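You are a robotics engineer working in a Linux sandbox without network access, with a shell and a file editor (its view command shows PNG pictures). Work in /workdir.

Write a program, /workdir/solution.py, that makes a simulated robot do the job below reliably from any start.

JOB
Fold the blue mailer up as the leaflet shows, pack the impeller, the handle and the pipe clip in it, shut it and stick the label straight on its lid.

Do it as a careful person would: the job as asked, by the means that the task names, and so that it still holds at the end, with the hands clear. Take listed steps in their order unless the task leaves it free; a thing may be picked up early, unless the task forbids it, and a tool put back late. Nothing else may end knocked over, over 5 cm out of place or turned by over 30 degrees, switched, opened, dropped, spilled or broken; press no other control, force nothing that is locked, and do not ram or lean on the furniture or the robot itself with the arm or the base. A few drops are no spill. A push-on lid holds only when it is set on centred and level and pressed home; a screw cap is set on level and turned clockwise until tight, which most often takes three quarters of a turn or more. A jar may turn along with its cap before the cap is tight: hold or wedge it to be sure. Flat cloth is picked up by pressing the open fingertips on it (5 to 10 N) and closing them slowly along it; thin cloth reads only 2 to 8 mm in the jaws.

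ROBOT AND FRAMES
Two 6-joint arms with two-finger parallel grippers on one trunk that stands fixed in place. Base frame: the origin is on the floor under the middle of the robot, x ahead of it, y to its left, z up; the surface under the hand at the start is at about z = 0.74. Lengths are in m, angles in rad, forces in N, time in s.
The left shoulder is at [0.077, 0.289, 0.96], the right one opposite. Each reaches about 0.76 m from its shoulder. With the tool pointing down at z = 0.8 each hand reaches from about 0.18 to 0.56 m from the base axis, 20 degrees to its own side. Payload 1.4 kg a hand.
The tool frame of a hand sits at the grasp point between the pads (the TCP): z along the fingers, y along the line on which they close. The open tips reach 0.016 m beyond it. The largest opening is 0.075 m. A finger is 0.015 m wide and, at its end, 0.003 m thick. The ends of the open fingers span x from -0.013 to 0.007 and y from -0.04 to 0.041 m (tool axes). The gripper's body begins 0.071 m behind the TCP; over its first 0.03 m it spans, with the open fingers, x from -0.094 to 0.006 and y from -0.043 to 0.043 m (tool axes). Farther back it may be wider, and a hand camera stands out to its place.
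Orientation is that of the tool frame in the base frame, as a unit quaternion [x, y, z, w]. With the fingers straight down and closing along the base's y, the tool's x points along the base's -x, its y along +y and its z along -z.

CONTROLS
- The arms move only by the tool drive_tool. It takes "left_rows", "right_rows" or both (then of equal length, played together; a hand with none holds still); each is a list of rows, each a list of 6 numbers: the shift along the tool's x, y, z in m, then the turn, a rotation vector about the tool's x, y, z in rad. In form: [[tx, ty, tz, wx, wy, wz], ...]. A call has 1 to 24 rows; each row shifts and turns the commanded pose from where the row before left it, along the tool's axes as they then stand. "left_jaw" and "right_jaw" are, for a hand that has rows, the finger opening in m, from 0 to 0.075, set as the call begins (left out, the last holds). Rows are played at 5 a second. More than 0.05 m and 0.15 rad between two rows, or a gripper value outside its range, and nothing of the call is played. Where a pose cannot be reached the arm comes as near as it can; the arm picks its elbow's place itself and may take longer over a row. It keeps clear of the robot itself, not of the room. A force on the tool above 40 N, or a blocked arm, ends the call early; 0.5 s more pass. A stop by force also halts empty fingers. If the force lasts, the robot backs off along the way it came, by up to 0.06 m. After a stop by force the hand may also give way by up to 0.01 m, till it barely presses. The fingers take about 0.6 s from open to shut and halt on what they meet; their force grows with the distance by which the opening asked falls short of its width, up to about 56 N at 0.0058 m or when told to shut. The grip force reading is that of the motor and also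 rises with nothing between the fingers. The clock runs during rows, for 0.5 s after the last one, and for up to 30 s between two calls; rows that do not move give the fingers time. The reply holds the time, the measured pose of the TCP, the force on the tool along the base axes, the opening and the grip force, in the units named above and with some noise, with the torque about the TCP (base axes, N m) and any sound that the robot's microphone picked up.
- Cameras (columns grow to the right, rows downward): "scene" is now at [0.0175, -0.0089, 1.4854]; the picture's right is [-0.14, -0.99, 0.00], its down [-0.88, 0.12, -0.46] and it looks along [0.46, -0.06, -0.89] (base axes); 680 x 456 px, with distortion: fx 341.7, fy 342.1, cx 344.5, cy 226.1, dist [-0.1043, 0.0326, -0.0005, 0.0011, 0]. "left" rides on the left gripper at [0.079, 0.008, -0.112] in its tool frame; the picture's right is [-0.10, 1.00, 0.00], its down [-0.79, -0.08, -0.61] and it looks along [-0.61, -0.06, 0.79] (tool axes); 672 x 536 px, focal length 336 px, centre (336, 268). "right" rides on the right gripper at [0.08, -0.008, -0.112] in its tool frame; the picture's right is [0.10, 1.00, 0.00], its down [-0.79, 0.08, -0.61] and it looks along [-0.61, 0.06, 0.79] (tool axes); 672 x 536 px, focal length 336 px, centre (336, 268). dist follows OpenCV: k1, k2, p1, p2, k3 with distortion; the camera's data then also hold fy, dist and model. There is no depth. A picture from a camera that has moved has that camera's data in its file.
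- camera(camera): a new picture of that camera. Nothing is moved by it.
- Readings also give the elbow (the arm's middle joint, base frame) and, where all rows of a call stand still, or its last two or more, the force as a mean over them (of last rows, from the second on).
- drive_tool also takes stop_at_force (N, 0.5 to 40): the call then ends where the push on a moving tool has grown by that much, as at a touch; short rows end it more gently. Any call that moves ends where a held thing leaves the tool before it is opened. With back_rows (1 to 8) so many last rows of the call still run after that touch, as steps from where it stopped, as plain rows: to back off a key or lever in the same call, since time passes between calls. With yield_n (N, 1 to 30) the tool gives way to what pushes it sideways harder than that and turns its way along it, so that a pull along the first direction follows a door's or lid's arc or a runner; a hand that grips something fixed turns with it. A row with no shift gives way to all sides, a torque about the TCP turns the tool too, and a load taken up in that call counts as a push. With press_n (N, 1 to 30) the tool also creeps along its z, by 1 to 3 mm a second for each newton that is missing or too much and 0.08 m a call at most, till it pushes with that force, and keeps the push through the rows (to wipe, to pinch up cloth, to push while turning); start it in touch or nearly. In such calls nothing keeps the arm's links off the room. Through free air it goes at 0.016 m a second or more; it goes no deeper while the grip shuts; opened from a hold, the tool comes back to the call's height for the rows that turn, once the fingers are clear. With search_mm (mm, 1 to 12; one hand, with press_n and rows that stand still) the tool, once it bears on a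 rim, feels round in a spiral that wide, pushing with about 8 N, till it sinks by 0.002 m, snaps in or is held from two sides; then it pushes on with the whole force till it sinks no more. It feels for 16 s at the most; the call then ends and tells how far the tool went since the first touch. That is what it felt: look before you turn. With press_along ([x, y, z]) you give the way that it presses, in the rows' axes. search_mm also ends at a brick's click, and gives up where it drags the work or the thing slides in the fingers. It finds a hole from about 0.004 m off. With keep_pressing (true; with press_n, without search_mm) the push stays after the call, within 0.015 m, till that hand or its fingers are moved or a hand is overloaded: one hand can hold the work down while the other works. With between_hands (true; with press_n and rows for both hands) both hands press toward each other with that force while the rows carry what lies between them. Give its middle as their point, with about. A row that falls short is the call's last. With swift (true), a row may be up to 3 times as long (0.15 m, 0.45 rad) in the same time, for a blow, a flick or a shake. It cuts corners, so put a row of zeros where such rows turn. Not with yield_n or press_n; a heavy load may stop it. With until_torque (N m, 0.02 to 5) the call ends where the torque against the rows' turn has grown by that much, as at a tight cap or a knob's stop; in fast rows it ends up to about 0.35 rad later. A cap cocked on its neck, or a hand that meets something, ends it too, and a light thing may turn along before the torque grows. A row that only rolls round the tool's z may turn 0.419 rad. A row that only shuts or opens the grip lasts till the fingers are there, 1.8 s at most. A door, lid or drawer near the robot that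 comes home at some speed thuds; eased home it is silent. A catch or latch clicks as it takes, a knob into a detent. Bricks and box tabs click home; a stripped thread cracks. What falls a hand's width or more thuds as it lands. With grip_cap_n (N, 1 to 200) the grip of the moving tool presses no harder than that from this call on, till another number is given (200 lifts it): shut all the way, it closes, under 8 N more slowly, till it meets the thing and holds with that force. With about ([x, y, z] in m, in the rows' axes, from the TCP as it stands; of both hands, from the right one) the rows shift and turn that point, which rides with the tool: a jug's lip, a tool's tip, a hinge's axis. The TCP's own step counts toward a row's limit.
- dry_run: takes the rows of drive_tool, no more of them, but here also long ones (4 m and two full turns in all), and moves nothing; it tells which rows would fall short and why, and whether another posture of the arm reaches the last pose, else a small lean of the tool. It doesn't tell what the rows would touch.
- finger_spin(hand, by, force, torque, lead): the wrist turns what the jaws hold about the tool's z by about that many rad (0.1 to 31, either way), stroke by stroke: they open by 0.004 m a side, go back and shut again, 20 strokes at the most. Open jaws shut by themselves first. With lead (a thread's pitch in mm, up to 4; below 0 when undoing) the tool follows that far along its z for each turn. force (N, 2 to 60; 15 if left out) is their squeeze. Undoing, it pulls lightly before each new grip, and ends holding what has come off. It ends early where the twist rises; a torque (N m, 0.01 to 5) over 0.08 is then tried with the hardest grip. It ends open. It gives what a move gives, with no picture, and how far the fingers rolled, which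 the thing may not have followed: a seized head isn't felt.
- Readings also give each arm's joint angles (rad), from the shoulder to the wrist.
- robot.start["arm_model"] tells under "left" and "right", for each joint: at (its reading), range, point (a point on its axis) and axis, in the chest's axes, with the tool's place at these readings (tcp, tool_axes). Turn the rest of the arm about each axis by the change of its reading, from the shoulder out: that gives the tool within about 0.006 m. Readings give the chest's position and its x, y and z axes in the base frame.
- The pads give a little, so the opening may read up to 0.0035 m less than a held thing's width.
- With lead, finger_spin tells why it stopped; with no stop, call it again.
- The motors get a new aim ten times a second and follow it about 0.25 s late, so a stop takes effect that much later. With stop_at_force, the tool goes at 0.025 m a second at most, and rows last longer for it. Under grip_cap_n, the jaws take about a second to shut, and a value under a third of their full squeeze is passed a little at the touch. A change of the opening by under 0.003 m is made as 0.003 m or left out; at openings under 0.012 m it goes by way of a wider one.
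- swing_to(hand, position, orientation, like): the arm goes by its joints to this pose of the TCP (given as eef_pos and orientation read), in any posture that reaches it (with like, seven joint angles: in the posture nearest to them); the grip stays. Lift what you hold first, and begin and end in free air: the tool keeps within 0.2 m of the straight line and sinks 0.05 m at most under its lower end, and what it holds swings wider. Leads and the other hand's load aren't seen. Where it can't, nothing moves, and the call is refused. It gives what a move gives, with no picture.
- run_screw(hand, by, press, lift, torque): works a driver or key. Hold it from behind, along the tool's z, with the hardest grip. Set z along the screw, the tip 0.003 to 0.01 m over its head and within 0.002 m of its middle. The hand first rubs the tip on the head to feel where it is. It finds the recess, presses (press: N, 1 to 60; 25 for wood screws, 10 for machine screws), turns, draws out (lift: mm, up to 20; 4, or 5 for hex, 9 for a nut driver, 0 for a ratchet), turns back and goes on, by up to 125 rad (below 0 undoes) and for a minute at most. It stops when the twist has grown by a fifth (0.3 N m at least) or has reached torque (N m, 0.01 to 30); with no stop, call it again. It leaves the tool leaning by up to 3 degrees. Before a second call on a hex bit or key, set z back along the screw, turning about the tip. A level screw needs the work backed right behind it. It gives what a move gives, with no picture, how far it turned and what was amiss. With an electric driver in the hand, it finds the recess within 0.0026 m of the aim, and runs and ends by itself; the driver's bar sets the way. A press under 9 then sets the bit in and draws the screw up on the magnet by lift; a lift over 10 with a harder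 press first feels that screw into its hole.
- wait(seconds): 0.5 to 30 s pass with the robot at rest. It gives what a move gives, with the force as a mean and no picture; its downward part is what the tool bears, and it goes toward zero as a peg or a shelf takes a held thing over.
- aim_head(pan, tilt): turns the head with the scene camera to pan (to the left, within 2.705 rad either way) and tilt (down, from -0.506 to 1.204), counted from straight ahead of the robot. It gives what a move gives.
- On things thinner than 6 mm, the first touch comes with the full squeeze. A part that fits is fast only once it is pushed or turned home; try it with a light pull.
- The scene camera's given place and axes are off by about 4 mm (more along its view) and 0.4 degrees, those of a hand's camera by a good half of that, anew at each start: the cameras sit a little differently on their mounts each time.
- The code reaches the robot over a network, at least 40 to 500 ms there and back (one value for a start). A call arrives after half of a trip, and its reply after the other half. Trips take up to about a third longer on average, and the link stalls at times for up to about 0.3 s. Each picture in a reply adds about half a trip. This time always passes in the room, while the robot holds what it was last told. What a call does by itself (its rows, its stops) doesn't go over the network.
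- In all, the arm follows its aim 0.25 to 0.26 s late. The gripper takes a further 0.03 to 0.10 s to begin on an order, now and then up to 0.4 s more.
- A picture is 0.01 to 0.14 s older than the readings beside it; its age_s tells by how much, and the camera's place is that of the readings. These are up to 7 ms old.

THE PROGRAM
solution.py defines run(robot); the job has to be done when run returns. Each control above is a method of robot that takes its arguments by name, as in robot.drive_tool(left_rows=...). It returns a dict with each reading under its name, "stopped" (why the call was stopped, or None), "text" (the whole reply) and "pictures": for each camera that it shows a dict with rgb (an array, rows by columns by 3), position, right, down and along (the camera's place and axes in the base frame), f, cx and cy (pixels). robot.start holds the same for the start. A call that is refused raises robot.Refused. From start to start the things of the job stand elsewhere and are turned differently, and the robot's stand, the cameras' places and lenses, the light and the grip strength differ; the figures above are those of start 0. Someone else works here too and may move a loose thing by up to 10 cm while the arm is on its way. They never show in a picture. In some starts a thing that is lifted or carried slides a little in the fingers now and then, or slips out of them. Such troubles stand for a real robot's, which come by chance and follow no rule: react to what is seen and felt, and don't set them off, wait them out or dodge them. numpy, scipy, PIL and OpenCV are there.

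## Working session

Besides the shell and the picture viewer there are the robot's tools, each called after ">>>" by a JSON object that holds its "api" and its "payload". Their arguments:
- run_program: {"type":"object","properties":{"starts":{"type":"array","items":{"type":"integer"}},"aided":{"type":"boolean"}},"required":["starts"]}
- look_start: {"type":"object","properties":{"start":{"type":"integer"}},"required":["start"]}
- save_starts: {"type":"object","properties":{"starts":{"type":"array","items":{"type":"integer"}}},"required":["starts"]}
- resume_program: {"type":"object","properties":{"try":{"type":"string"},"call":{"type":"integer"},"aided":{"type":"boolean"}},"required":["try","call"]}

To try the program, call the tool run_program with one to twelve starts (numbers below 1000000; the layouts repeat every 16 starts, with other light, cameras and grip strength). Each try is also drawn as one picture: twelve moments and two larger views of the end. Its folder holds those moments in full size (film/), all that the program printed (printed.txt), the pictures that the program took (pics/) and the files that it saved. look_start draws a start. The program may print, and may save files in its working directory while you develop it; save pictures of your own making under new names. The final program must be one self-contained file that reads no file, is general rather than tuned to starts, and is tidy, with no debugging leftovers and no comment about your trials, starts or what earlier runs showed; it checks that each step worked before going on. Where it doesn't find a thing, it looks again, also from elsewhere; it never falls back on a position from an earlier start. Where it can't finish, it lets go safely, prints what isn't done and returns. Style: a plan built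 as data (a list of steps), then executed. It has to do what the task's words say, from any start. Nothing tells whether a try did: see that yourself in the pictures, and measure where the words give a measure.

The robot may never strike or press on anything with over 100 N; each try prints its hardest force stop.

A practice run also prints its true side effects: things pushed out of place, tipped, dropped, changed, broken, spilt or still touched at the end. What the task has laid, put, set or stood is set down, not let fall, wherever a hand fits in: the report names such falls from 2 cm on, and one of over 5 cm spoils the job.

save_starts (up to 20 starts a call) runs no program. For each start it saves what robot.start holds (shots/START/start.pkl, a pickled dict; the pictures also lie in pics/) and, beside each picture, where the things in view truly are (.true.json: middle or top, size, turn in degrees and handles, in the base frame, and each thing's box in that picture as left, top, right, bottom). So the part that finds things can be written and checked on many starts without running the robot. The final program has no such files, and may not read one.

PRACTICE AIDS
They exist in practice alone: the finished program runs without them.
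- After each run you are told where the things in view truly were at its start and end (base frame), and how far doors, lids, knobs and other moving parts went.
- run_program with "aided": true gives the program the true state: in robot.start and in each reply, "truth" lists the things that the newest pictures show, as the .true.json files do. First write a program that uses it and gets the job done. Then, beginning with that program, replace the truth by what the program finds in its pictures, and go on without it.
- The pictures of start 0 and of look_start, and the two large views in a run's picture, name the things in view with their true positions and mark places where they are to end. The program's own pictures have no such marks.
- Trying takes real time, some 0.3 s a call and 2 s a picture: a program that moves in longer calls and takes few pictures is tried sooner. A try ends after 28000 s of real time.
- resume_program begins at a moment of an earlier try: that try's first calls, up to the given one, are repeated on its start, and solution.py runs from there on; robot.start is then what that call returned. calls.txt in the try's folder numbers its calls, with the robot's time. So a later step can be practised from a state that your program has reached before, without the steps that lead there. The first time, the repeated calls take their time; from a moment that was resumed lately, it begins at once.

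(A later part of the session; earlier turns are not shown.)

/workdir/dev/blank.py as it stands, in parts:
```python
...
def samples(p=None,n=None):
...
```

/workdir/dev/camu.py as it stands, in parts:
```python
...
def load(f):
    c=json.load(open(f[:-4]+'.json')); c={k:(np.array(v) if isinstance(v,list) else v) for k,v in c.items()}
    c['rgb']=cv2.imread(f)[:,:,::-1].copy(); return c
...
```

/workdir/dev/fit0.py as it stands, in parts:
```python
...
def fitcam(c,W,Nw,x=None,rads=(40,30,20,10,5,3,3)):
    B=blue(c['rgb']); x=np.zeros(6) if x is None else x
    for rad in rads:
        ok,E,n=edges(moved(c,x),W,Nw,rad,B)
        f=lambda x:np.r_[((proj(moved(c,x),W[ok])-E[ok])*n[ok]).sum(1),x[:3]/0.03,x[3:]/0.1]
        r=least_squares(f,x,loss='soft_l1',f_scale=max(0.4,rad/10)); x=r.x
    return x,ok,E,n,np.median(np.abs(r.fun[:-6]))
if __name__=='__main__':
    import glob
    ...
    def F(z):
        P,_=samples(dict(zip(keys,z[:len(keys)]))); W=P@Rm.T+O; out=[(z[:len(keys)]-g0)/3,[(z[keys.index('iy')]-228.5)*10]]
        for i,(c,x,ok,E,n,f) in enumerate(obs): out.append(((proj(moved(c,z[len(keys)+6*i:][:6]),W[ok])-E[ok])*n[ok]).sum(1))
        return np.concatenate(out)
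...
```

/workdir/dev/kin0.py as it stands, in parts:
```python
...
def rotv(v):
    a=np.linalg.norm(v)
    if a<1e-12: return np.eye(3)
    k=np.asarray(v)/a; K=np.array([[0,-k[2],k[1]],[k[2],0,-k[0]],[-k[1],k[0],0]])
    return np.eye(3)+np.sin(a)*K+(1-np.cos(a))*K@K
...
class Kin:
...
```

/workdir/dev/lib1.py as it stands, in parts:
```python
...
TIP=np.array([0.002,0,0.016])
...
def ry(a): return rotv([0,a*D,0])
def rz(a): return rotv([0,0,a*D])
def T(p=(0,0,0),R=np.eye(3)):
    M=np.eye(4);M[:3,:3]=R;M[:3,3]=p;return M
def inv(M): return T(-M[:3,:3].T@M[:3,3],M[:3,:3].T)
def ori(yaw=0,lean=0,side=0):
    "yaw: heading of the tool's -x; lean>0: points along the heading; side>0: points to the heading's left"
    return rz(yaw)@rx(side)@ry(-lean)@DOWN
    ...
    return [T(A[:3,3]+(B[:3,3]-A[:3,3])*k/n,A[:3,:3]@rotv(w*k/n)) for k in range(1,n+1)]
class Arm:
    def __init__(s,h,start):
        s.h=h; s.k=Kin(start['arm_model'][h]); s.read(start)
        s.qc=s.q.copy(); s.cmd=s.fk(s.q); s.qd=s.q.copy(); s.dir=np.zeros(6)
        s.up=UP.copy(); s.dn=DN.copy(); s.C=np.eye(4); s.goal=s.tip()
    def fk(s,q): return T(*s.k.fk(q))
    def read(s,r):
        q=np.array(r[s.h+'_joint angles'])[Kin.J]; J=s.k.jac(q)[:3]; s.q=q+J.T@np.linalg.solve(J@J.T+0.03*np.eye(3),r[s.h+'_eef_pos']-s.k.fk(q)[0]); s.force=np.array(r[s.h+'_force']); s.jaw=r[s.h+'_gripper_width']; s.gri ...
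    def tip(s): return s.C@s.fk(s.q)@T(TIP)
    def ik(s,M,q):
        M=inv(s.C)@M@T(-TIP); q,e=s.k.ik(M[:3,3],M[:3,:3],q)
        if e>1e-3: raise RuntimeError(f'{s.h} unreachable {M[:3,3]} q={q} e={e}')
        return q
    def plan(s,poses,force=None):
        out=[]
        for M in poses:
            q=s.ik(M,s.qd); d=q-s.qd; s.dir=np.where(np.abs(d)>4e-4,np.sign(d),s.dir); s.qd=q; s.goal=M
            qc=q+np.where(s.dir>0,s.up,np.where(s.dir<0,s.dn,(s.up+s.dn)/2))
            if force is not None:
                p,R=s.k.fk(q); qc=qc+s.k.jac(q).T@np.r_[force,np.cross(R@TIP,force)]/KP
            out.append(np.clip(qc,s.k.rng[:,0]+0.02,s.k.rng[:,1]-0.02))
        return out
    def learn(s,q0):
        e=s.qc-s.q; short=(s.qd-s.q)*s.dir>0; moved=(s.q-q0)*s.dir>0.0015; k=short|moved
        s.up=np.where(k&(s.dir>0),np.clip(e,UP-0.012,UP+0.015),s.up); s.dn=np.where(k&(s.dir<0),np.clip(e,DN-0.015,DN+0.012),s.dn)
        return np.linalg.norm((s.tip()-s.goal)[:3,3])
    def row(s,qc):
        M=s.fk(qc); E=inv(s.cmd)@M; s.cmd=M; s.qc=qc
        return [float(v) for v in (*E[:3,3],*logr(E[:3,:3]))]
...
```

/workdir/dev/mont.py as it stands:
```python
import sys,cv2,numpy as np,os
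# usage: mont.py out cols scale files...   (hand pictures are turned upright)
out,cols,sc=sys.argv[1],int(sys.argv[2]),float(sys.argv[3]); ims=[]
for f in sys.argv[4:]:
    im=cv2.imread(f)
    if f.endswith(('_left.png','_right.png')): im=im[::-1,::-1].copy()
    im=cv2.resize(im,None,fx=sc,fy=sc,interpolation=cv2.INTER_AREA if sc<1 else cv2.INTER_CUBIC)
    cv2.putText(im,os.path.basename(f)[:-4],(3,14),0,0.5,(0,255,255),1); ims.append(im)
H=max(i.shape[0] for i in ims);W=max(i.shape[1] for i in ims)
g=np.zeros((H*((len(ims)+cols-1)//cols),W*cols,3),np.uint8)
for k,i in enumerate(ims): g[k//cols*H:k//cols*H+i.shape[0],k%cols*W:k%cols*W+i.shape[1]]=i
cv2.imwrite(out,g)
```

```bash
cd /workdir/dev; python3 - <<'E'
import pickle,re
R=pickle.load(open('../runs/017_start14/res.pkl','rb'))
def g(t):
    m=re.search(r'\(row (\d+): ([^;]*); short by ([\d.]+) m',t)
    return (int(m[1]),m[2][-14:],float(m[3])) if m else (None,t[:30],0)
for r in R:
    k,w,s=g(r[-1])
    if r[0]=='plate': print(r[1],r[2],None if k is None else round(0.32-0.01*(k-2)+s,3),k,w)
last=None
for r in R:
    k,w,s=g(r[-1])
    if r[0]=='arm':
        if (r[2],r[3])!=last: print('\n',r[2],r[3],end=': '); last=(r[2],r[3])
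        print(None if k is None else round(0.08-(-0.15+0.01*(k-2)-s),3),'' if 'other' in w else w,end=' ')
E
```

```text
0.745 (0, 0, 0) 0.17 18 e robot's body
0.745 (0, 20, 0) 0.306 4 e robot's body
0.745 (0, -15, 0) 0.158 19 e robot's body
0.745 (0, 0, 40) 0.265 8 e robot's body
0.745 (90, 0, 0) 0.208 14 e robot's body
0.745 (90, 30, 0) 0.204 14 e robot's body
0.745 (90, 0, 30) 0.159 19 e robot's body
0.745 (90, 0, -30) 0.26 9 e robot's body
0.745 (45, 0, 0) 0.193 16 e robot's body
0.745 (45, 30, 0) 0.275 7 e robot's body
0.745 (135, 0, 0) 0.258 9 e robot's body
0.745 (165, 0, 0) 0.335 1  the shoulder)
0.745 (165, -30, 0) 0.309 4 e robot's body
0.745 (90, 45, 0) 0.205 14 e robot's body
0.745 (0, 0, 70) 0.263 8 e robot's body
0.8 (0, 0, 0) 0.169 18 e robot's body
0.8 (0, 20, 0) 0.189 16 e robot's body
0.8 (0, -15, 0) 0.169 18 e robot's body
0.8 (0, 0, 40) 0.17 18 e robot's body
0.8 (90, 0, 0) 0.181 17 e robot's body
0.8 (90, 30, 0) 0.188 16 e robot's body
0.8 (90, 0, 30) 0.167 18 e robot's body
0.8 (90, 0, -30) 0.247 10 e robot's body
0.8 (45, 0, 0) 0.181 17 e robot's body
0.8 (45, 30, 0) 0.208 14 e robot's body
0.8 (135, 0, 0) 0.223 13 e robot's body
0.8 (165, 0, 0) 0.333 1  the shoulder)
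0.8 (165, -30, 0) 0.305 4 e robot's body
0.8 (90, 45, 0) 0.2 15 e robot's body
0.8 (0, 0, 70) 0.263 8 e robot's body

 (0, 0, 0) (0, 0, 0): 0.112  0.148  0.108  
 (0, 0, 0) (90, 0, 0): 0.125  0.162  0.191  
 (0, 0, 0) (90, 35, 0): None every row is in reach 0.048  0.078  
 (0, 0, 0) (0, 0, 35): None every row is in reach 0.035  None every row is in reach 
 (0, 0, 0) (45, 30, 0): None every row is in reach 0.057  0.093  
 (0, 0, 0) (-30, 0, 0): 0.085  0.124  0.094  
 (-90, 0, 0) (0, 0, 0): 0.207  0.169  0.143  
 (-90, 0, 0) (90, 0, 0): 0.207  0.244  0.218  
 (-90, 0, 0) (90, 35, 0): 0.098  0.133  0.099  
 (-90, 0, 0) (0, 0, 35): 0.092  0.065  0.051  
 (-90, 0, 0) (45, 30, 0): 0.093  0.149  0.147  
 (-90, 0, 0) (-30, 0, 0): 0.181  0.149  0.126  
 (-90, 35, 0) (0, 0, 0): 0.072  0.062  0.044  the shoulder) 
 (-90, 35, 0) (90, 0, 0): 0.107  0.126  0.094  
 (-90, 35, 0) (90, 35, 0): None every row is in reach None every row is in reach None every row is in reach 
 (-90, 35, 0) (0, 0, 35): None every row is in reach None every row is in reach None every row is in reach 
 (-90, 35, 0) (45, 30, 0): None every row is in reach 0.02  0.035  
 (-90, 35, 0) (-30, 0, 0): 0.048  0.047  0.019 m this posture 
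 (0, 0, -35) (0, 0, 0): 0.027  0.026  0.044  the shoulder) 
 (0, 0, -35) (90, 0, 0): 0.047  0.075  0.077  
 (0, 0, -35) (90, 35, 0): None every row is in reach None every row is in reach None every row is in reach 
 (0, 0, -35) (0, 0, 35): None every row is in reach None every row is in reach None every row is in reach 
 (0, 0, -35) (45, 30, 0): None every row is in reach None every row is in reach None every row is in reach 
 (0, 0, -35) (-30, 0, 0): None every row is in reach None every row is in reach 0.015  the shoulder) 
 (-45, 30, 0) (0, 0, 0): 0.11  0.059  0.044  the shoulder) 
 (-45, 30, 0) (90, 0, 0): 0.149  0.143  0.089  
 (-45, 30, 0) (90, 35, 0): 0.037  0.032  None every row is in reach 
 (-45, 30, 0) (0, 0, 35): None every row is in reach None every row is in reach None every row is in reach 
 (-45, 30, 0) (45, 30, 0): 0.048  0.08  0.036  
 (-45, 30, 0) (-30, 0, 0): 0.092  0.042  0.036  
```

```bash
cd /workdir/dev; cat > geo.py <<'E'
"offline geometry: hand cloud, mailer panels, clearances, wireframe views"
import pickle,cv2
from kin0 import *
exec(open('lib1.py').read().split('class Arm')[0])
S0=pickle.load(open('/workdir/shots/0/start.pkl','rb')); K={h:Kin(S0['arm_model'][h]) for h in('left','right')}
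def boxpts(lo,hi,d=0.012):
    g=[np.linspace(a,b,max(2,int((b-a)/d)+1)) for a,b in zip(lo,hi)]; P=np.array(np.meshgrid(*g)).reshape(3,-1).T
    return P[((P==lo)|(P==hi)).any(1)]
def hand(h,jaw=0):
    "points in the tip frame, labels 0 tip end,1 finger,2 body,3 camera"
    o=[];l=[]
    for d in np.r_[0:0.02:0.004,0.02:0.072:0.008]:
        x0=max(-0.094,-0.003-1.25*d); 
        for x in np.linspace(x0,0.007,max(3,int((0.007-x0)/0.006))):
            th=0.003+0.27*d
            for y in(jaw/2,jaw/2+th):
                for s in(1,-1): o.append([x,s*y,0.016-d]); l.append(0 if d<0.022 else 1)
    B=[boxpts([-0.094,-0.043,-0.088],[0.006,0.043,-0.06])]
    a=np.arange(16)*np.pi/8; B.append(np.array([[-0.044+0.03*np.cos(t),0.03*np.sin(t),z] for t in a for z in np.arange(-0.1,-0.16,-0.012)]))
    cy=0.008 if h=='left' else -0.008; C=boxpts([-0.021,-0.021,-0.025],[0.021,0.021,0.002])@ry(-37.7).T+[0.079,cy,-0.112]
    C=np.vstack([C,np.linspace([0.0,cy,-0.13],[0.075,cy,-0.13],8)])
    B=np.vstack(B); return np.vstack([o,B,C])-TIP,np.r_[l,[2]*len(B),[3]*len(C)]
def links(h,q):
    p,R,Pj,A=K[h].fk(q,True); o=[]
    for a,b,r in((Pj[1],Pj[2],0.04),(Pj[2],Pj[3],0.035),(Pj[3],Pj[4],0.035),(Pj[4],Pj[5],0.032)):
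        o+=[[*x,r] for x in np.linspace(a,b,max(2,int(np.linalg.norm(b-a)/0.03)))]
    return np.array(o)
def ik(h,M,q=None):
    M=M@T(-TIP); best=None
    d=M[:2,3]-[0.06,0.3 if h=='left' else -0.3]
    for q0 in([] if q is None else [q])+[[-np.arctan2(d[1],d[0]),0.5,1.5,1.0,1.57,r] for r in(0,1.5,-1.5)]:
        q1,e=K[h].ik(M[:3,3],M[:3,:3],q0)
        if best is None or e<best[1]: best=(q1,e)
        if e<1e-4: break
    return best
def margin(h,q): return np.minimum(q-K[h].rng[:,0],K[h].rng[:,1]-q).min()
# panels: name: (parent, hinge point, hinge axis, outline mm)
def _panels():
    o={'base':(None,None,None,[(-56.5,-88.4),(56.5,-88.4),(56.5,88.4),(-56.5,88.4)]),
    'front':('base',(-56.5,0),(0,1),[(-56.5,-85),(-56.5,85),(-124,85),(-124,10),(-116,6),(-114,0),(-116,-6),(-124,-10),(-124,-85)]),
    'back':('base',(56.5,0),(0,-1),[(56.5,-85),(124.5,-85),(124.5,85),(56.5,85)]),
    'lid':('back',(124.5,0),(0,-1),[(124.5,-77.5),(234.3,-77.5),(234.3,77.5),(124.5,77.5)]),
    'tuck':('lid',(234.3,0),(0,-1),[(234.3,-72.6),(276,-72.6),(290,-66.7),(295.8,-52.6),(295.8,52.6),(290,66.7),(276,72.6),(234.3,72.6)])}
    for s,n in((1,'L'),(-1,'R')):
        m=lambda p:[(x,s*y) for x,y in p]; ear=[(60,85),(121,85),(121,111),(106,137),(60,137)]
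        o['outer'+n]=('base',(0,s*88.4),(s,0),m([(-58,88.4),(58,88.4),(58,156.5),(-58,156.5)]))
        o['top'+n]=('outer'+n,(0,s*156.5),(s,0),m([(-54,156.5),(54,156.5),(54,163.2),(-54,163.2)]))
        o['inner'+n]=('top'+n,(0,s*163.2),(s,0),m([(-53.7,163.2),(53.7,163.2),(51,228.5),(-51,228.5)]))
        o['fear'+n]=('front',(0,s*85),(s,0),m([(-x,y) for x,y in ear])); o['bear'+n]=('back',(0,s*85),(s,0),m(ear))
        o['wing'+n]=('lid',(0,s*77.5),(s,0),m([(126,77.5),(226.6,77.5),(207,135.7),(172,135.7),(153,120),(137,101)]))
    return o
PAN=_panels()
def pframes(ang,F=np.eye(4)):
    o={}
    for n,(par,p,a,_) in PAN.items():
        if par is None: o[n]=F@T((0,0,0.0015)); continue
        p=np.array([*p,0])/1000; o[n]=o[par]@T(p,rotv(np.array([*a,0])*ang.get(n,0)*D))@T(-p)
    return o
def pdist(n,M,Pw):
    Q=(Pw-M[:3,3])@M[:3,:3]; V=np.array(PAN[n][3])/1000; E=np.roll(V,-1,0)-V; d=Q[:,None,:2]-V
    t=np.clip((d*E).sum(2)/(E*E).sum(1),0,1); e=np.linalg.norm(d-t[...,None]*E,axis=2).min(1)
    cr=((V[:,1]>Q[:,None,1])!=(V[:,1]+E[:,1]>Q[:,None,1]))&(d[...,0]<E[:,0]*d[...,1]/np.where(E[:,1]==0,1e-9,E[:,1]))
    return np.hypot(np.where(cr.sum(1)%2,0,e),Q[:,2])-0.0015
def cloud(h,M,jaw=0):
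    P,l=hand(h,jaw); return P@M[:3,:3].T+M[:3,3],l
def plate(P): return np.hypot(np.maximum(P[:,0]-0.16,0),np.maximum(P[:,2]-0.848,0))
def armarm(A,B):
    from scipy.spatial.distance import cdist
    return (cdist(A[:,:3],B[:,:3])-A[:,3:]-B[:,3]).min()
def full(h,M,q,jaw=0):
    P,l=cloud(h,M,jaw); return np.vstack([np.c_[P,np.zeros(len(P))],links(h,q)])
def check(F,ang,hands,tag='',draw=None,quiet=False):
    "hands: {h:(pose in mailer frame,jaw)}"
    fr=pframes(ang,F); s=tag; A={}; worst=1
    for h,(M,jaw) in hands.items():
        M=F@M; q,e=ik(h,M); P,l=cloud(h,M,jaw); A[h]=full(h,M,q,jaw); Lk=links(h,q)
        ds={n:min(pdist(n,fr[n],P[l>0]).min(),(pdist(n,fr[n],Lk[:,:3])-Lk[:,3]).min()) for n in PAN}
        s+=f" |{h[0]} {'IK!%.3f'%e if e>1e-3 else 'm%.2f'%margin(h,q)} pl{plate(P).min()*1e3:.0f} tb{(P[l>1,2].min()-0.74)*1e3:.0f} "+' '.join(f'{n}{d*1e3:.0f}' for n,d in ds.items() if d<0.010)
    if len(A)==2: s+=f" |aa{armarm(*A.values())*1e3:.0f}"
    if not quiet: print(s)
    if draw is not None: draw.append(view(F,fr,A,tag))
def view(F,fr,A,tag,sc=900):
    ims=[]
    for u,v in(([0,-1,0],[-1,0,0]),([0,-1,0],[0,0,-1]),([1,0,0],[0,0,-1])):
        im=np.full((380 if v[0] else 270,520,3),255,np.uint8); f=lambda P:np.int32(np.c_[(P-F[:3,3])@u*sc+260,(P-F[:3,3])@v*sc+255])
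        for n,M in fr.items(): cv2.polylines(im,[f(np.c_[np.array(PAN[n][3])/1000,np.zeros(len(PAN[n][3]))]@M[:3,:3].T+M[:3,3])],True,(200,80,0),1)
        for (h,a) in A.items():
            for p,r in zip(f(a[:,:3]),a[:,3]): cv2.circle(im,tuple(map(int,p)),int(r*sc),(0,0,200) if h=='left' else (0,130,0),1)
        cv2.putText(im,tag,(3,12),0,0.45,(0,0,0),1); ims.append(im)
    return np.vstack(ims)
def Pm(x,y,z,R): return T(np.array([x,y,z])/1000,R)
if __name__=='__main__':
    import re
    R=pickle.load(open('../runs/017_start14/res.pkl','rb')); out=[]
    for r in R:
        m=re.search(r'\(row (\d+): ([^;]*); short by ([\d.]+) m',r[-1])
        if not m or 'would meet' not in m[2]: continue
        k,s=int(m[1]),float(m[3])
        if r[0]=='plate': out.append(round(plate(cloud('right',T((0.32-0.01*(k-2)+s,-0.1,r[1]),ori(*r[2])))[0]).min()*1e3))
        else:
            M=T((r[4],-0.15+0.01*(k-2)-s,0.8),ori(*r[3])); ML=T(*K['left'].fk(r[1]))@T(TIP)
            out.append(('a',round(1e3*armarm(full('right',M,ik('right',M)[0]),full('left',ML,r[1])))))
    print([o for o in out if type(o)!=tuple]);print([o[1] for o in out if type(o)==tuple])
E
python3 geo.py
```

```text
[5, 0, 0, 0, 5, 1, 0, 5, 0, 0, 0, 6, 2, 0, 4, 7, 4, 5, 6, 9, 4, 10, 7, 4, 4, 3, 3, 0]
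[24, 37, 18, 16, 18, 35, 2, 2, 6, 1, 3, 24, 36, 9, 43, 20, 12, 11, 33, 21, 2, 2, 3, 3, 1, 7, 1, 4, 3, 40, 10, -7, 2, 1, 4, 2, 2, -18, 2, 2, 3, 5, 6, 8, 4, 1, 4, 1, 6, 2, 2, 1, -1, 2, 3, 1, 11, -2, -23]
```

```bash
cd /workdir/dev; cat > /tmp/f.py <<'E'
import sys; sys.path.insert(0,'.')
from geo import *
import re,itertools
R=pickle.load(open('../runs/017_start14/res.pkl','rb')); cs=[]
for r in R:
    m=re.search(r'\(row (\d+): ([^;]*); short by ([\d.]+) m',r[-1])
    if not m or 'would meet the other' not in m[2]: continue
    k,s=int(m[1]),float(m[3])
    if k<=2: continue
    M=T((r[4],-0.15+0.01*(k-2)-s,0.8),ori(*r[3])); ML=T(*K['left'].fk(r[1]))@T(TIP); q=ik('right',M)[0]
    cs.append((full('right',M,q),K['right'].fk(q,True),full('left',ML,r[1]),K['left'].fk(r[1],True)))
def ex(f,a,b,r,c,r2):
    _,_,Pj,A=f
    return np.array([[*(Pj[4]+A[4]*t),r] for t in(a,(a+b)/2,b)]+[[*(Pj[3]+A[3]*t),r2] for t in(-c,c)])
base=np.array([armarm(c[0],c[2]) for c in cs])
def res(x):
    o=[]
    for c,b in zip(cs,base):
        e0,e1=ex(c[1],*x),ex(c[3],*x); o.append(min(b,armarm(np.vstack([c[0],e0]),e1),armarm(e0,c[2])))
    return np.array(o)
from scipy.optimize import least_squares
for x0 in([-0.02,0.02,0.035,0.02,0.035],[0,0.04,0.035,0.01,0.04],[-0.04,0,0.035,0.01,0.03]):
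    r=least_squares(lambda x:res(x)-0.003,x0,loss='soft_l1',f_scale=0.003,diff_step=0.02); print(r.x,np.round(res(r.x)*1e3).astype(int))
E
python3 /tmp/f.py
```

```text
[-0.0213  0.0224  0.0348  0.019   0.034 ] [  2  14  -2  13  -2  12   2   2   6   1   3   2  13   3  17  -1  12  -5  10   2   2   3   3   1   3   1   4   2  15  -1  -7   1   1   4   2   1 -18   2   2   3   5   5
   8   4   1   4   1  -1   2   2   1  -1   2   3  -2  11  -2 -23]
[ 0.0223 -0.0209  0.0347 -0.0032  0.021 ] [  2  15  -2  13  -1  13   2   2   6   1   3   2  14   3  18  -1  12  -5  11   2   2   3   3   1   7   1   4   2  15  -1  -7   1   1   4   2   1 -18   2   2   3   5   6
   8   4   1   4   1   0   2   2   1  -1   2   3  -2  11  -2 -23]
[0.008  0.0055 0.0196 0.0399 0.04  ] [  5   4  -6  11  -4   2   2   2   6   1   3   9   4  -5  17   0  12   1  12   2   2   3   3   1  -3   1   4   3  15  -2  -7   2   1   4   2   2 -18   2   2   3   3   0
   6   4   1   4   1   6   2   2   1  -1   2   3   1  11  -2 -23]
```

```bash
cd /workdir/dev; python3 - <<'E'
s=open('geo.py').read()
s=s.replace("    return np.array(o)\ndef ik","    o+=[[*(Pj[4]+A[4]*t),0.036] for t in(-0.022,0.022)]+[[*(Pj[3]+A[3]*t),0.038] for t in(-0.03,0.03)]\n    return np.array(o)\ndef ik")
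s=s.replace("def hand(h,jaw=0):","import functools\n@functools.cache\ndef hand(h,jaw=0):")
open('geo.py','w').write(s)
E
cat > /tmp/f.py <<'E'
import sys; sys.path.insert(0,'.')
from geo import *
ys=[-0.3,-0.2,-0.1,0,0.1]
print('right hand; y=',ys)
for o in[(0,0,0),(0,20,0),(0,0,20),(0,0,35),(0,0,55),(0,20,50),(0,0,-30),(0,20,-30),(90,0,0),(90,20,0),(90,40,0),(90,0,20),(90,0,40),(90,0,-25),(90,30,30),(30,0,55),(45,0,30),(45,0,-30),(-45,0,0),(-60,-30,0),(-75,-45,0),(-75,-60,0)]:
    s=f'{str(o):14}'
    for y in ys:
        ok=[];q=None
        for x in np.arange(0.16,0.66,0.02):
            M=T((x,y,0.76),ori(*o)); q,e=ik('right',M,q)
            if e<1e-3 and margin('right',q)>0.07 and plate(cloud('right',M)[0]).min()>0.012: ok.append(x)
        s+=f' {ok[0]:.2f}-{ok[-1]:.2f}' if ok else '     -    '
    print(s)
E
python3 /tmp/f.py
```

```text
right hand; y= [-0.3, -0.2, -0.1, 0, 0.1]
(0, 0, 0)      0.18-0.54 0.18-0.52 0.18-0.50 0.18-0.44 0.18-0.36
(0, 20, 0)     0.34-0.62 0.34-0.62 0.34-0.60 0.34-0.54 0.34-0.44
(0, 0, 20)     0.28-0.54 0.28-0.54 0.28-0.52 0.28-0.50 0.28-0.44
(0, 0, 35)     0.28-0.52 0.28-0.54 0.28-0.54 0.28-0.52 0.28-0.48
(0, 0, 55)     0.30-0.48 0.30-0.52 0.30-0.54 0.30-0.54 0.30-0.52
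(0, 20, 50)    0.34-0.60 0.34-0.64 0.34-0.64 0.34-0.64 0.34-0.60
(0, 0, -30)    0.28-0.52 0.28-0.48 0.28-0.40     -         -    
(0, 20, -30)   0.34-0.62 0.34-0.58 0.34-0.52 0.34-0.42     -    
(90, 0, 0)     0.22-0.58 0.22-0.56 0.22-0.52 0.22-0.46 0.22-0.34
(90, 20, 0)    0.22-0.58 0.22-0.58 0.22-0.56 0.22-0.52 0.22-0.44
(90, 40, 0)    0.32-0.56 0.22-0.58 0.22-0.58 0.22-0.56 0.22-0.52
(90, 0, 20)    0.20-0.48 0.20-0.46 0.20-0.42 0.20-0.36 0.20-0.24
(90, 0, 40)    0.18-0.34 0.18-0.34 0.18-0.30 0.18-0.24     -    
(90, 0, -25)   0.28-0.64 0.26-0.64 0.26-0.64 0.26-0.56 0.26-0.46
(90, 30, 30)   0.18-0.40 0.18-0.42 0.18-0.44 0.18-0.42 0.18-0.36
(30, 0, 55)    0.22-0.32 0.22-0.38 0.22-0.42 0.22-0.42 0.22-0.40
(45, 0, 30)    0.20-0.44 0.20-0.44 0.20-0.44 0.20-0.40 0.20-0.34
(45, 0, -30)   0.30-0.64 0.30-0.60 0.30-0.54 0.30-0.44     -    
(-45, 0, 0)    0.22-0.56 0.22-0.54 0.22-0.52 0.22-0.48 0.22-0.40
(-60, -30, 0)  0.20-0.46 0.20-0.50 0.20-0.50 0.20-0.48 0.24-0.44
(-75, -45, 0)  0.22-0.46 0.22-0.50 0.22-0.54 0.26-0.52 0.42-0.50
(-75, -60, 0)  0.20-0.38 0.20-0.46 0.20-0.50 0.26-0.52 0.46-0.50
```

```bash
cd /workdir/dev; cat > /tmp/f.py <<'E'
import sys; sys.path.insert(0,'.')
from fit0 import fitcam,samples,load,proj
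from geo import *
import glob
a=22.15;Rm=rz(a);O=np.array([0.395,-0.12,0.74]); P,N=samples(dict(ex=137,ox=58)); W=P@Rm.T+O;Nw=N@Rm.T
for h in('right','left'):
  c=S0['pictures'][h]; M0=T(S0[h+'_eef_pos'],Rot.from_quat(S0[h+'_orientation']).as_matrix()); cm=lambda c:T(c['position'],Rot.from_matrix(np.c_[c['right'],c['down'],c['along']]).as_matrix()); X=inv(M0)@cm(c)
  for f in sorted(glob.glob(f'../runs/0*_start0/pics/*_{h}.png')):
    c=load(f)
    if c['along'][2]>-0.5 or (f.endswith('000_'+h+'.png') and '002_' not in f): continue
    x,ok,E,n,res=fitcam(c,W,Nw)
    if ok.sum()<110 or res>0.3: continue
    A=cm(c); B=T(A[:3,3]+x[:3],rotv(x[3:])@A[:3,:3]); q,e=ik(h,A@inv(X)@T(TIP)); q2,e=ik(h,B@inv(X)@T(TIP),q)
    print(f[8:11],f[-13:-4],ok.sum(),np.round(q,2),np.round((q2-q)*1e3).astype(int),np.round(((B@inv(X))-(A@inv(X)))[:3,3]*1e3,1))
E
python3 /tmp/f.py
```

```text
002 000_right 324 [0.27 0.22 1.68 1.24 1.56 0.26] [  3  21 -11  -1  31  35] [ 3.9 -1.8 -4. ]
002 013_right 233 [0.36 0.88 0.86 1.52 1.53 0.36] [  2  25 -29   9  37  36] [ 4.5 -2.5 -4.7]
002 015_right 232 [0.37 0.9  0.83 1.53 1.53 0.36] [  2  29 -35  10  37  36] [ 4.7 -2.4 -4.7]
003 006_right 186 [0.41 0.81 1.2  1.28 1.51 0.4 ] [  2  21 -19   4  38  36] [ 4.4 -2.8 -4.8]
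003 025_right 165 [-0.13 -0.14  2.45  0.48  1.53 -0.11] [ 20  34 -15  -9  31  47] [ 4.2  1.3 -3.5]
004 005_right 175 [ 0.33 -0.01  2.44  0.55  1.3  -1.63] [15 23 -5 -6 30 44] [-0.6 -1.6 -4.4]
004 019_right 123 [ 0.32  0.19  2.55  0.23  1.26 -1.67] [ 22  15 -12   3  41  48] [-0.2 -1.4 -2.3]
004 026_right 137 [ 0.31  0.3   2.49  0.24  1.26 -1.65] [ 14  11 -12  10  40  45] [-0.  -3.5 -1.5]
004 030_right 149 [ 0.32  0.25  2.45  0.27  1.26 -1.65] [ 12  18 -11   3  37  44] [-0.2 -3.3 -3.4]
004 034_right 152 [ 0.32  0.22  2.36  0.4   1.26 -1.65] [  9  20 -11   3  34  41] [-0.2 -3.4 -3.8]
004 038_right 143 [ 0.33  0.22  2.31  0.44  1.26 -1.65] [  9  18 -13   5  35  40] [ 0.5 -3.2 -3.1]
008 012_right 148 [ 0.29  0.23  2.53  0.24  1.3  -1.66] [39  7 -2 -3 42 70] [-3.3  1.9 -1.6]
008 022_right 131 [ 0.28  0.33  2.44  0.3   1.27 -1.69] [33  3  0  0 42 70] [-4.2  0.2 -1.3]
008 026_right 143 [ 0.28  0.31  2.43  0.26  1.25 -1.72] [ 51 -14  40 -40  47 134] [-12.9   2.5  -3.6]
008 029_right 154 [ 0.28  0.26  2.4   0.32  1.25 -1.72] [ 52 -16  41 -38  47 133] [-13.2   2.8  -3.8]
008 033_right 152 [ 0.29  0.23  2.34  0.41  1.25 -1.7 ] [ 46 -17  41 -35  46 126] [-12.6   2.   -4.1]
008 037_right 145 [ 0.3   0.29  2.16  0.52  1.25 -1.69] [ 38 -20  36 -25  48 114] [-11.3   0.9  -2.7]
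008 040_right 177 [ 0.27  0.11  2.37  0.51  1.25 -1.73] [ 60 -22  42 -35  45 137] [-13.8   5.1  -4.1]
009 044_right 114 [-0.08  0.14  2.71  0.23  1.16 -2.05] [40  5 -5 -6 33 72] [-1.2  1.9 -1.7]
009 054_right 209 [-0.04  0.08  2.66  0.19  1.13 -2.04] [ 31  11  -1 -11  38  67] [-1.9  0.6 -3.8]
009 060_right 218 [-0.04  0.03  2.63  0.27  1.13 -2.04] [ 31  12   0 -13  37  67] [-2.1  0.8 -4.2]
010 027_right 112 [-0.01  0.85  1.49  0.81  1.33 -0.42] [ 10  24 -32  20  32  41] [ 1.6  0.5 -2.6]
010 035_right 119 [-0.01  0.84  1.49  0.85  1.33 -0.42] [ 11  24 -32  19  31  42] [ 1.5  0.6 -2.9]
012 049_right 193 [ 0.17  0.58  1.41  1.14  1.36 -0.24] [  4  23 -15   1  31  38] [ 2.4 -1.4 -5.3]
012 052_right 180 [ 0.19  0.55  1.44  1.1   1.43 -0.22] [ -1  22 -14   1  35  34] [ 3.  -4.1 -4.9]
013 009_right 167 [-0.07  0.88  1.22  1.07  1.43 -0.46] [ 17  10 -10   7  31  51] [-0.6  4.2 -1.4]
015 010_right 168 [ 0.04  0.46  1.94  0.71  1.56 -0.34] [ 18  17 -16   9  32  49] [ 1.1  2.5 -1.4]
015 016_right 155 [ 0.07  0.54  2.02  0.54  1.53 -0.35] [ 13  18 -20  11  30  47] [ 1.7  1.1 -1.5]
015 031_right 141 [ 0.15  0.45  2.03  0.62  1.53 -0.27] [  4  28 -27  10  31  34] [ 3.8 -1.9 -2.7]
016 009_right 162 [ 0.04  0.46  1.94  0.71  1.56 -0.35] [ 17  21 -21  10  31  46] [ 1.8  2.1 -1.8]
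016 014_right 148 [ 0.07  0.54  2.02  0.54  1.53 -0.34] [ 11  23 -23  12  28  43] [ 1.8  0.6 -2.4]
016 057_right 197 [-0.11  0.79  1.77  0.83  1.07 -0.58] [ 23   2  -1 -13  26  64] [ 0.5  5.2 -1.7]
002 /000_left 291 [0.57 0.34 1.53 1.27 1.58 0.57] [-15  17 -19  12 -13 -11] [ 3.1  1.6 -0.3]
003 /035_left 161 [0.64 0.86 1.27 1.14 1.48 0.63] [-20  19 -24  13  -7 -13] [ 6.   4.4 -1.8]
003 /043_left 114 [0.24 0.8  1.43 1.09 1.54 0.24] [-14  26 -53  40 -15 -10] [5.2 1.9 2.6]
003 /047_left 169 [0.94 0.72 1.65 0.77 1.57 0.93] [-25  15 -10  15  -9 -22] [ 5.5  6.9 -2.6]
003 /055_left 219 [0.53 0.52 1.45 1.2  1.57 0.54] [-11  20 -23  13 -13 -10] [ 3.2  0.5 -1.2]
003 /060_left 192 [0.65 0.62 1.19 1.31 1.57 1.69] [-16   3   6   5 -10 -10] [ 1.   5.5 -2.3]
003 /066_left 237 [ 0.85  0.77  1.    1.4   1.57 -1.23] [ -5  29 -29  21 -10   2] [ 0.3  0.1 -5.2]
003 /068_left 237 [ 0.85  0.77  1.    1.4   1.57 -1.23] [ -5  31 -32  23 -11   1] [ 0.5  0.  -5.1]
009 /004_left 192 [ 0.85  0.77  1.46  0.58  1.46 -0.33] [-19  24 -25  26 -17 -20] [ 4.7  5.4 -5. ]
009 /008_left 116 [ 0.86  0.82  1.54  0.43  1.48 -0.3 ] [-16  21 -21  21 -18 -19] [ 3.6  4.2 -4.9]
```

```bash
cd /workdir; python3 dev/mont.py /tmp/m.png 2 1.2 runs/016_start0/pics/*_right.png; ls runs/016_start0/pics/*_right.png
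```

```text
runs/016_start0/pics/000_right.png
runs/016_start0/pics/009_right.png
runs/016_start0/pics/014_right.png
runs/016_start0/pics/057_right.png
```

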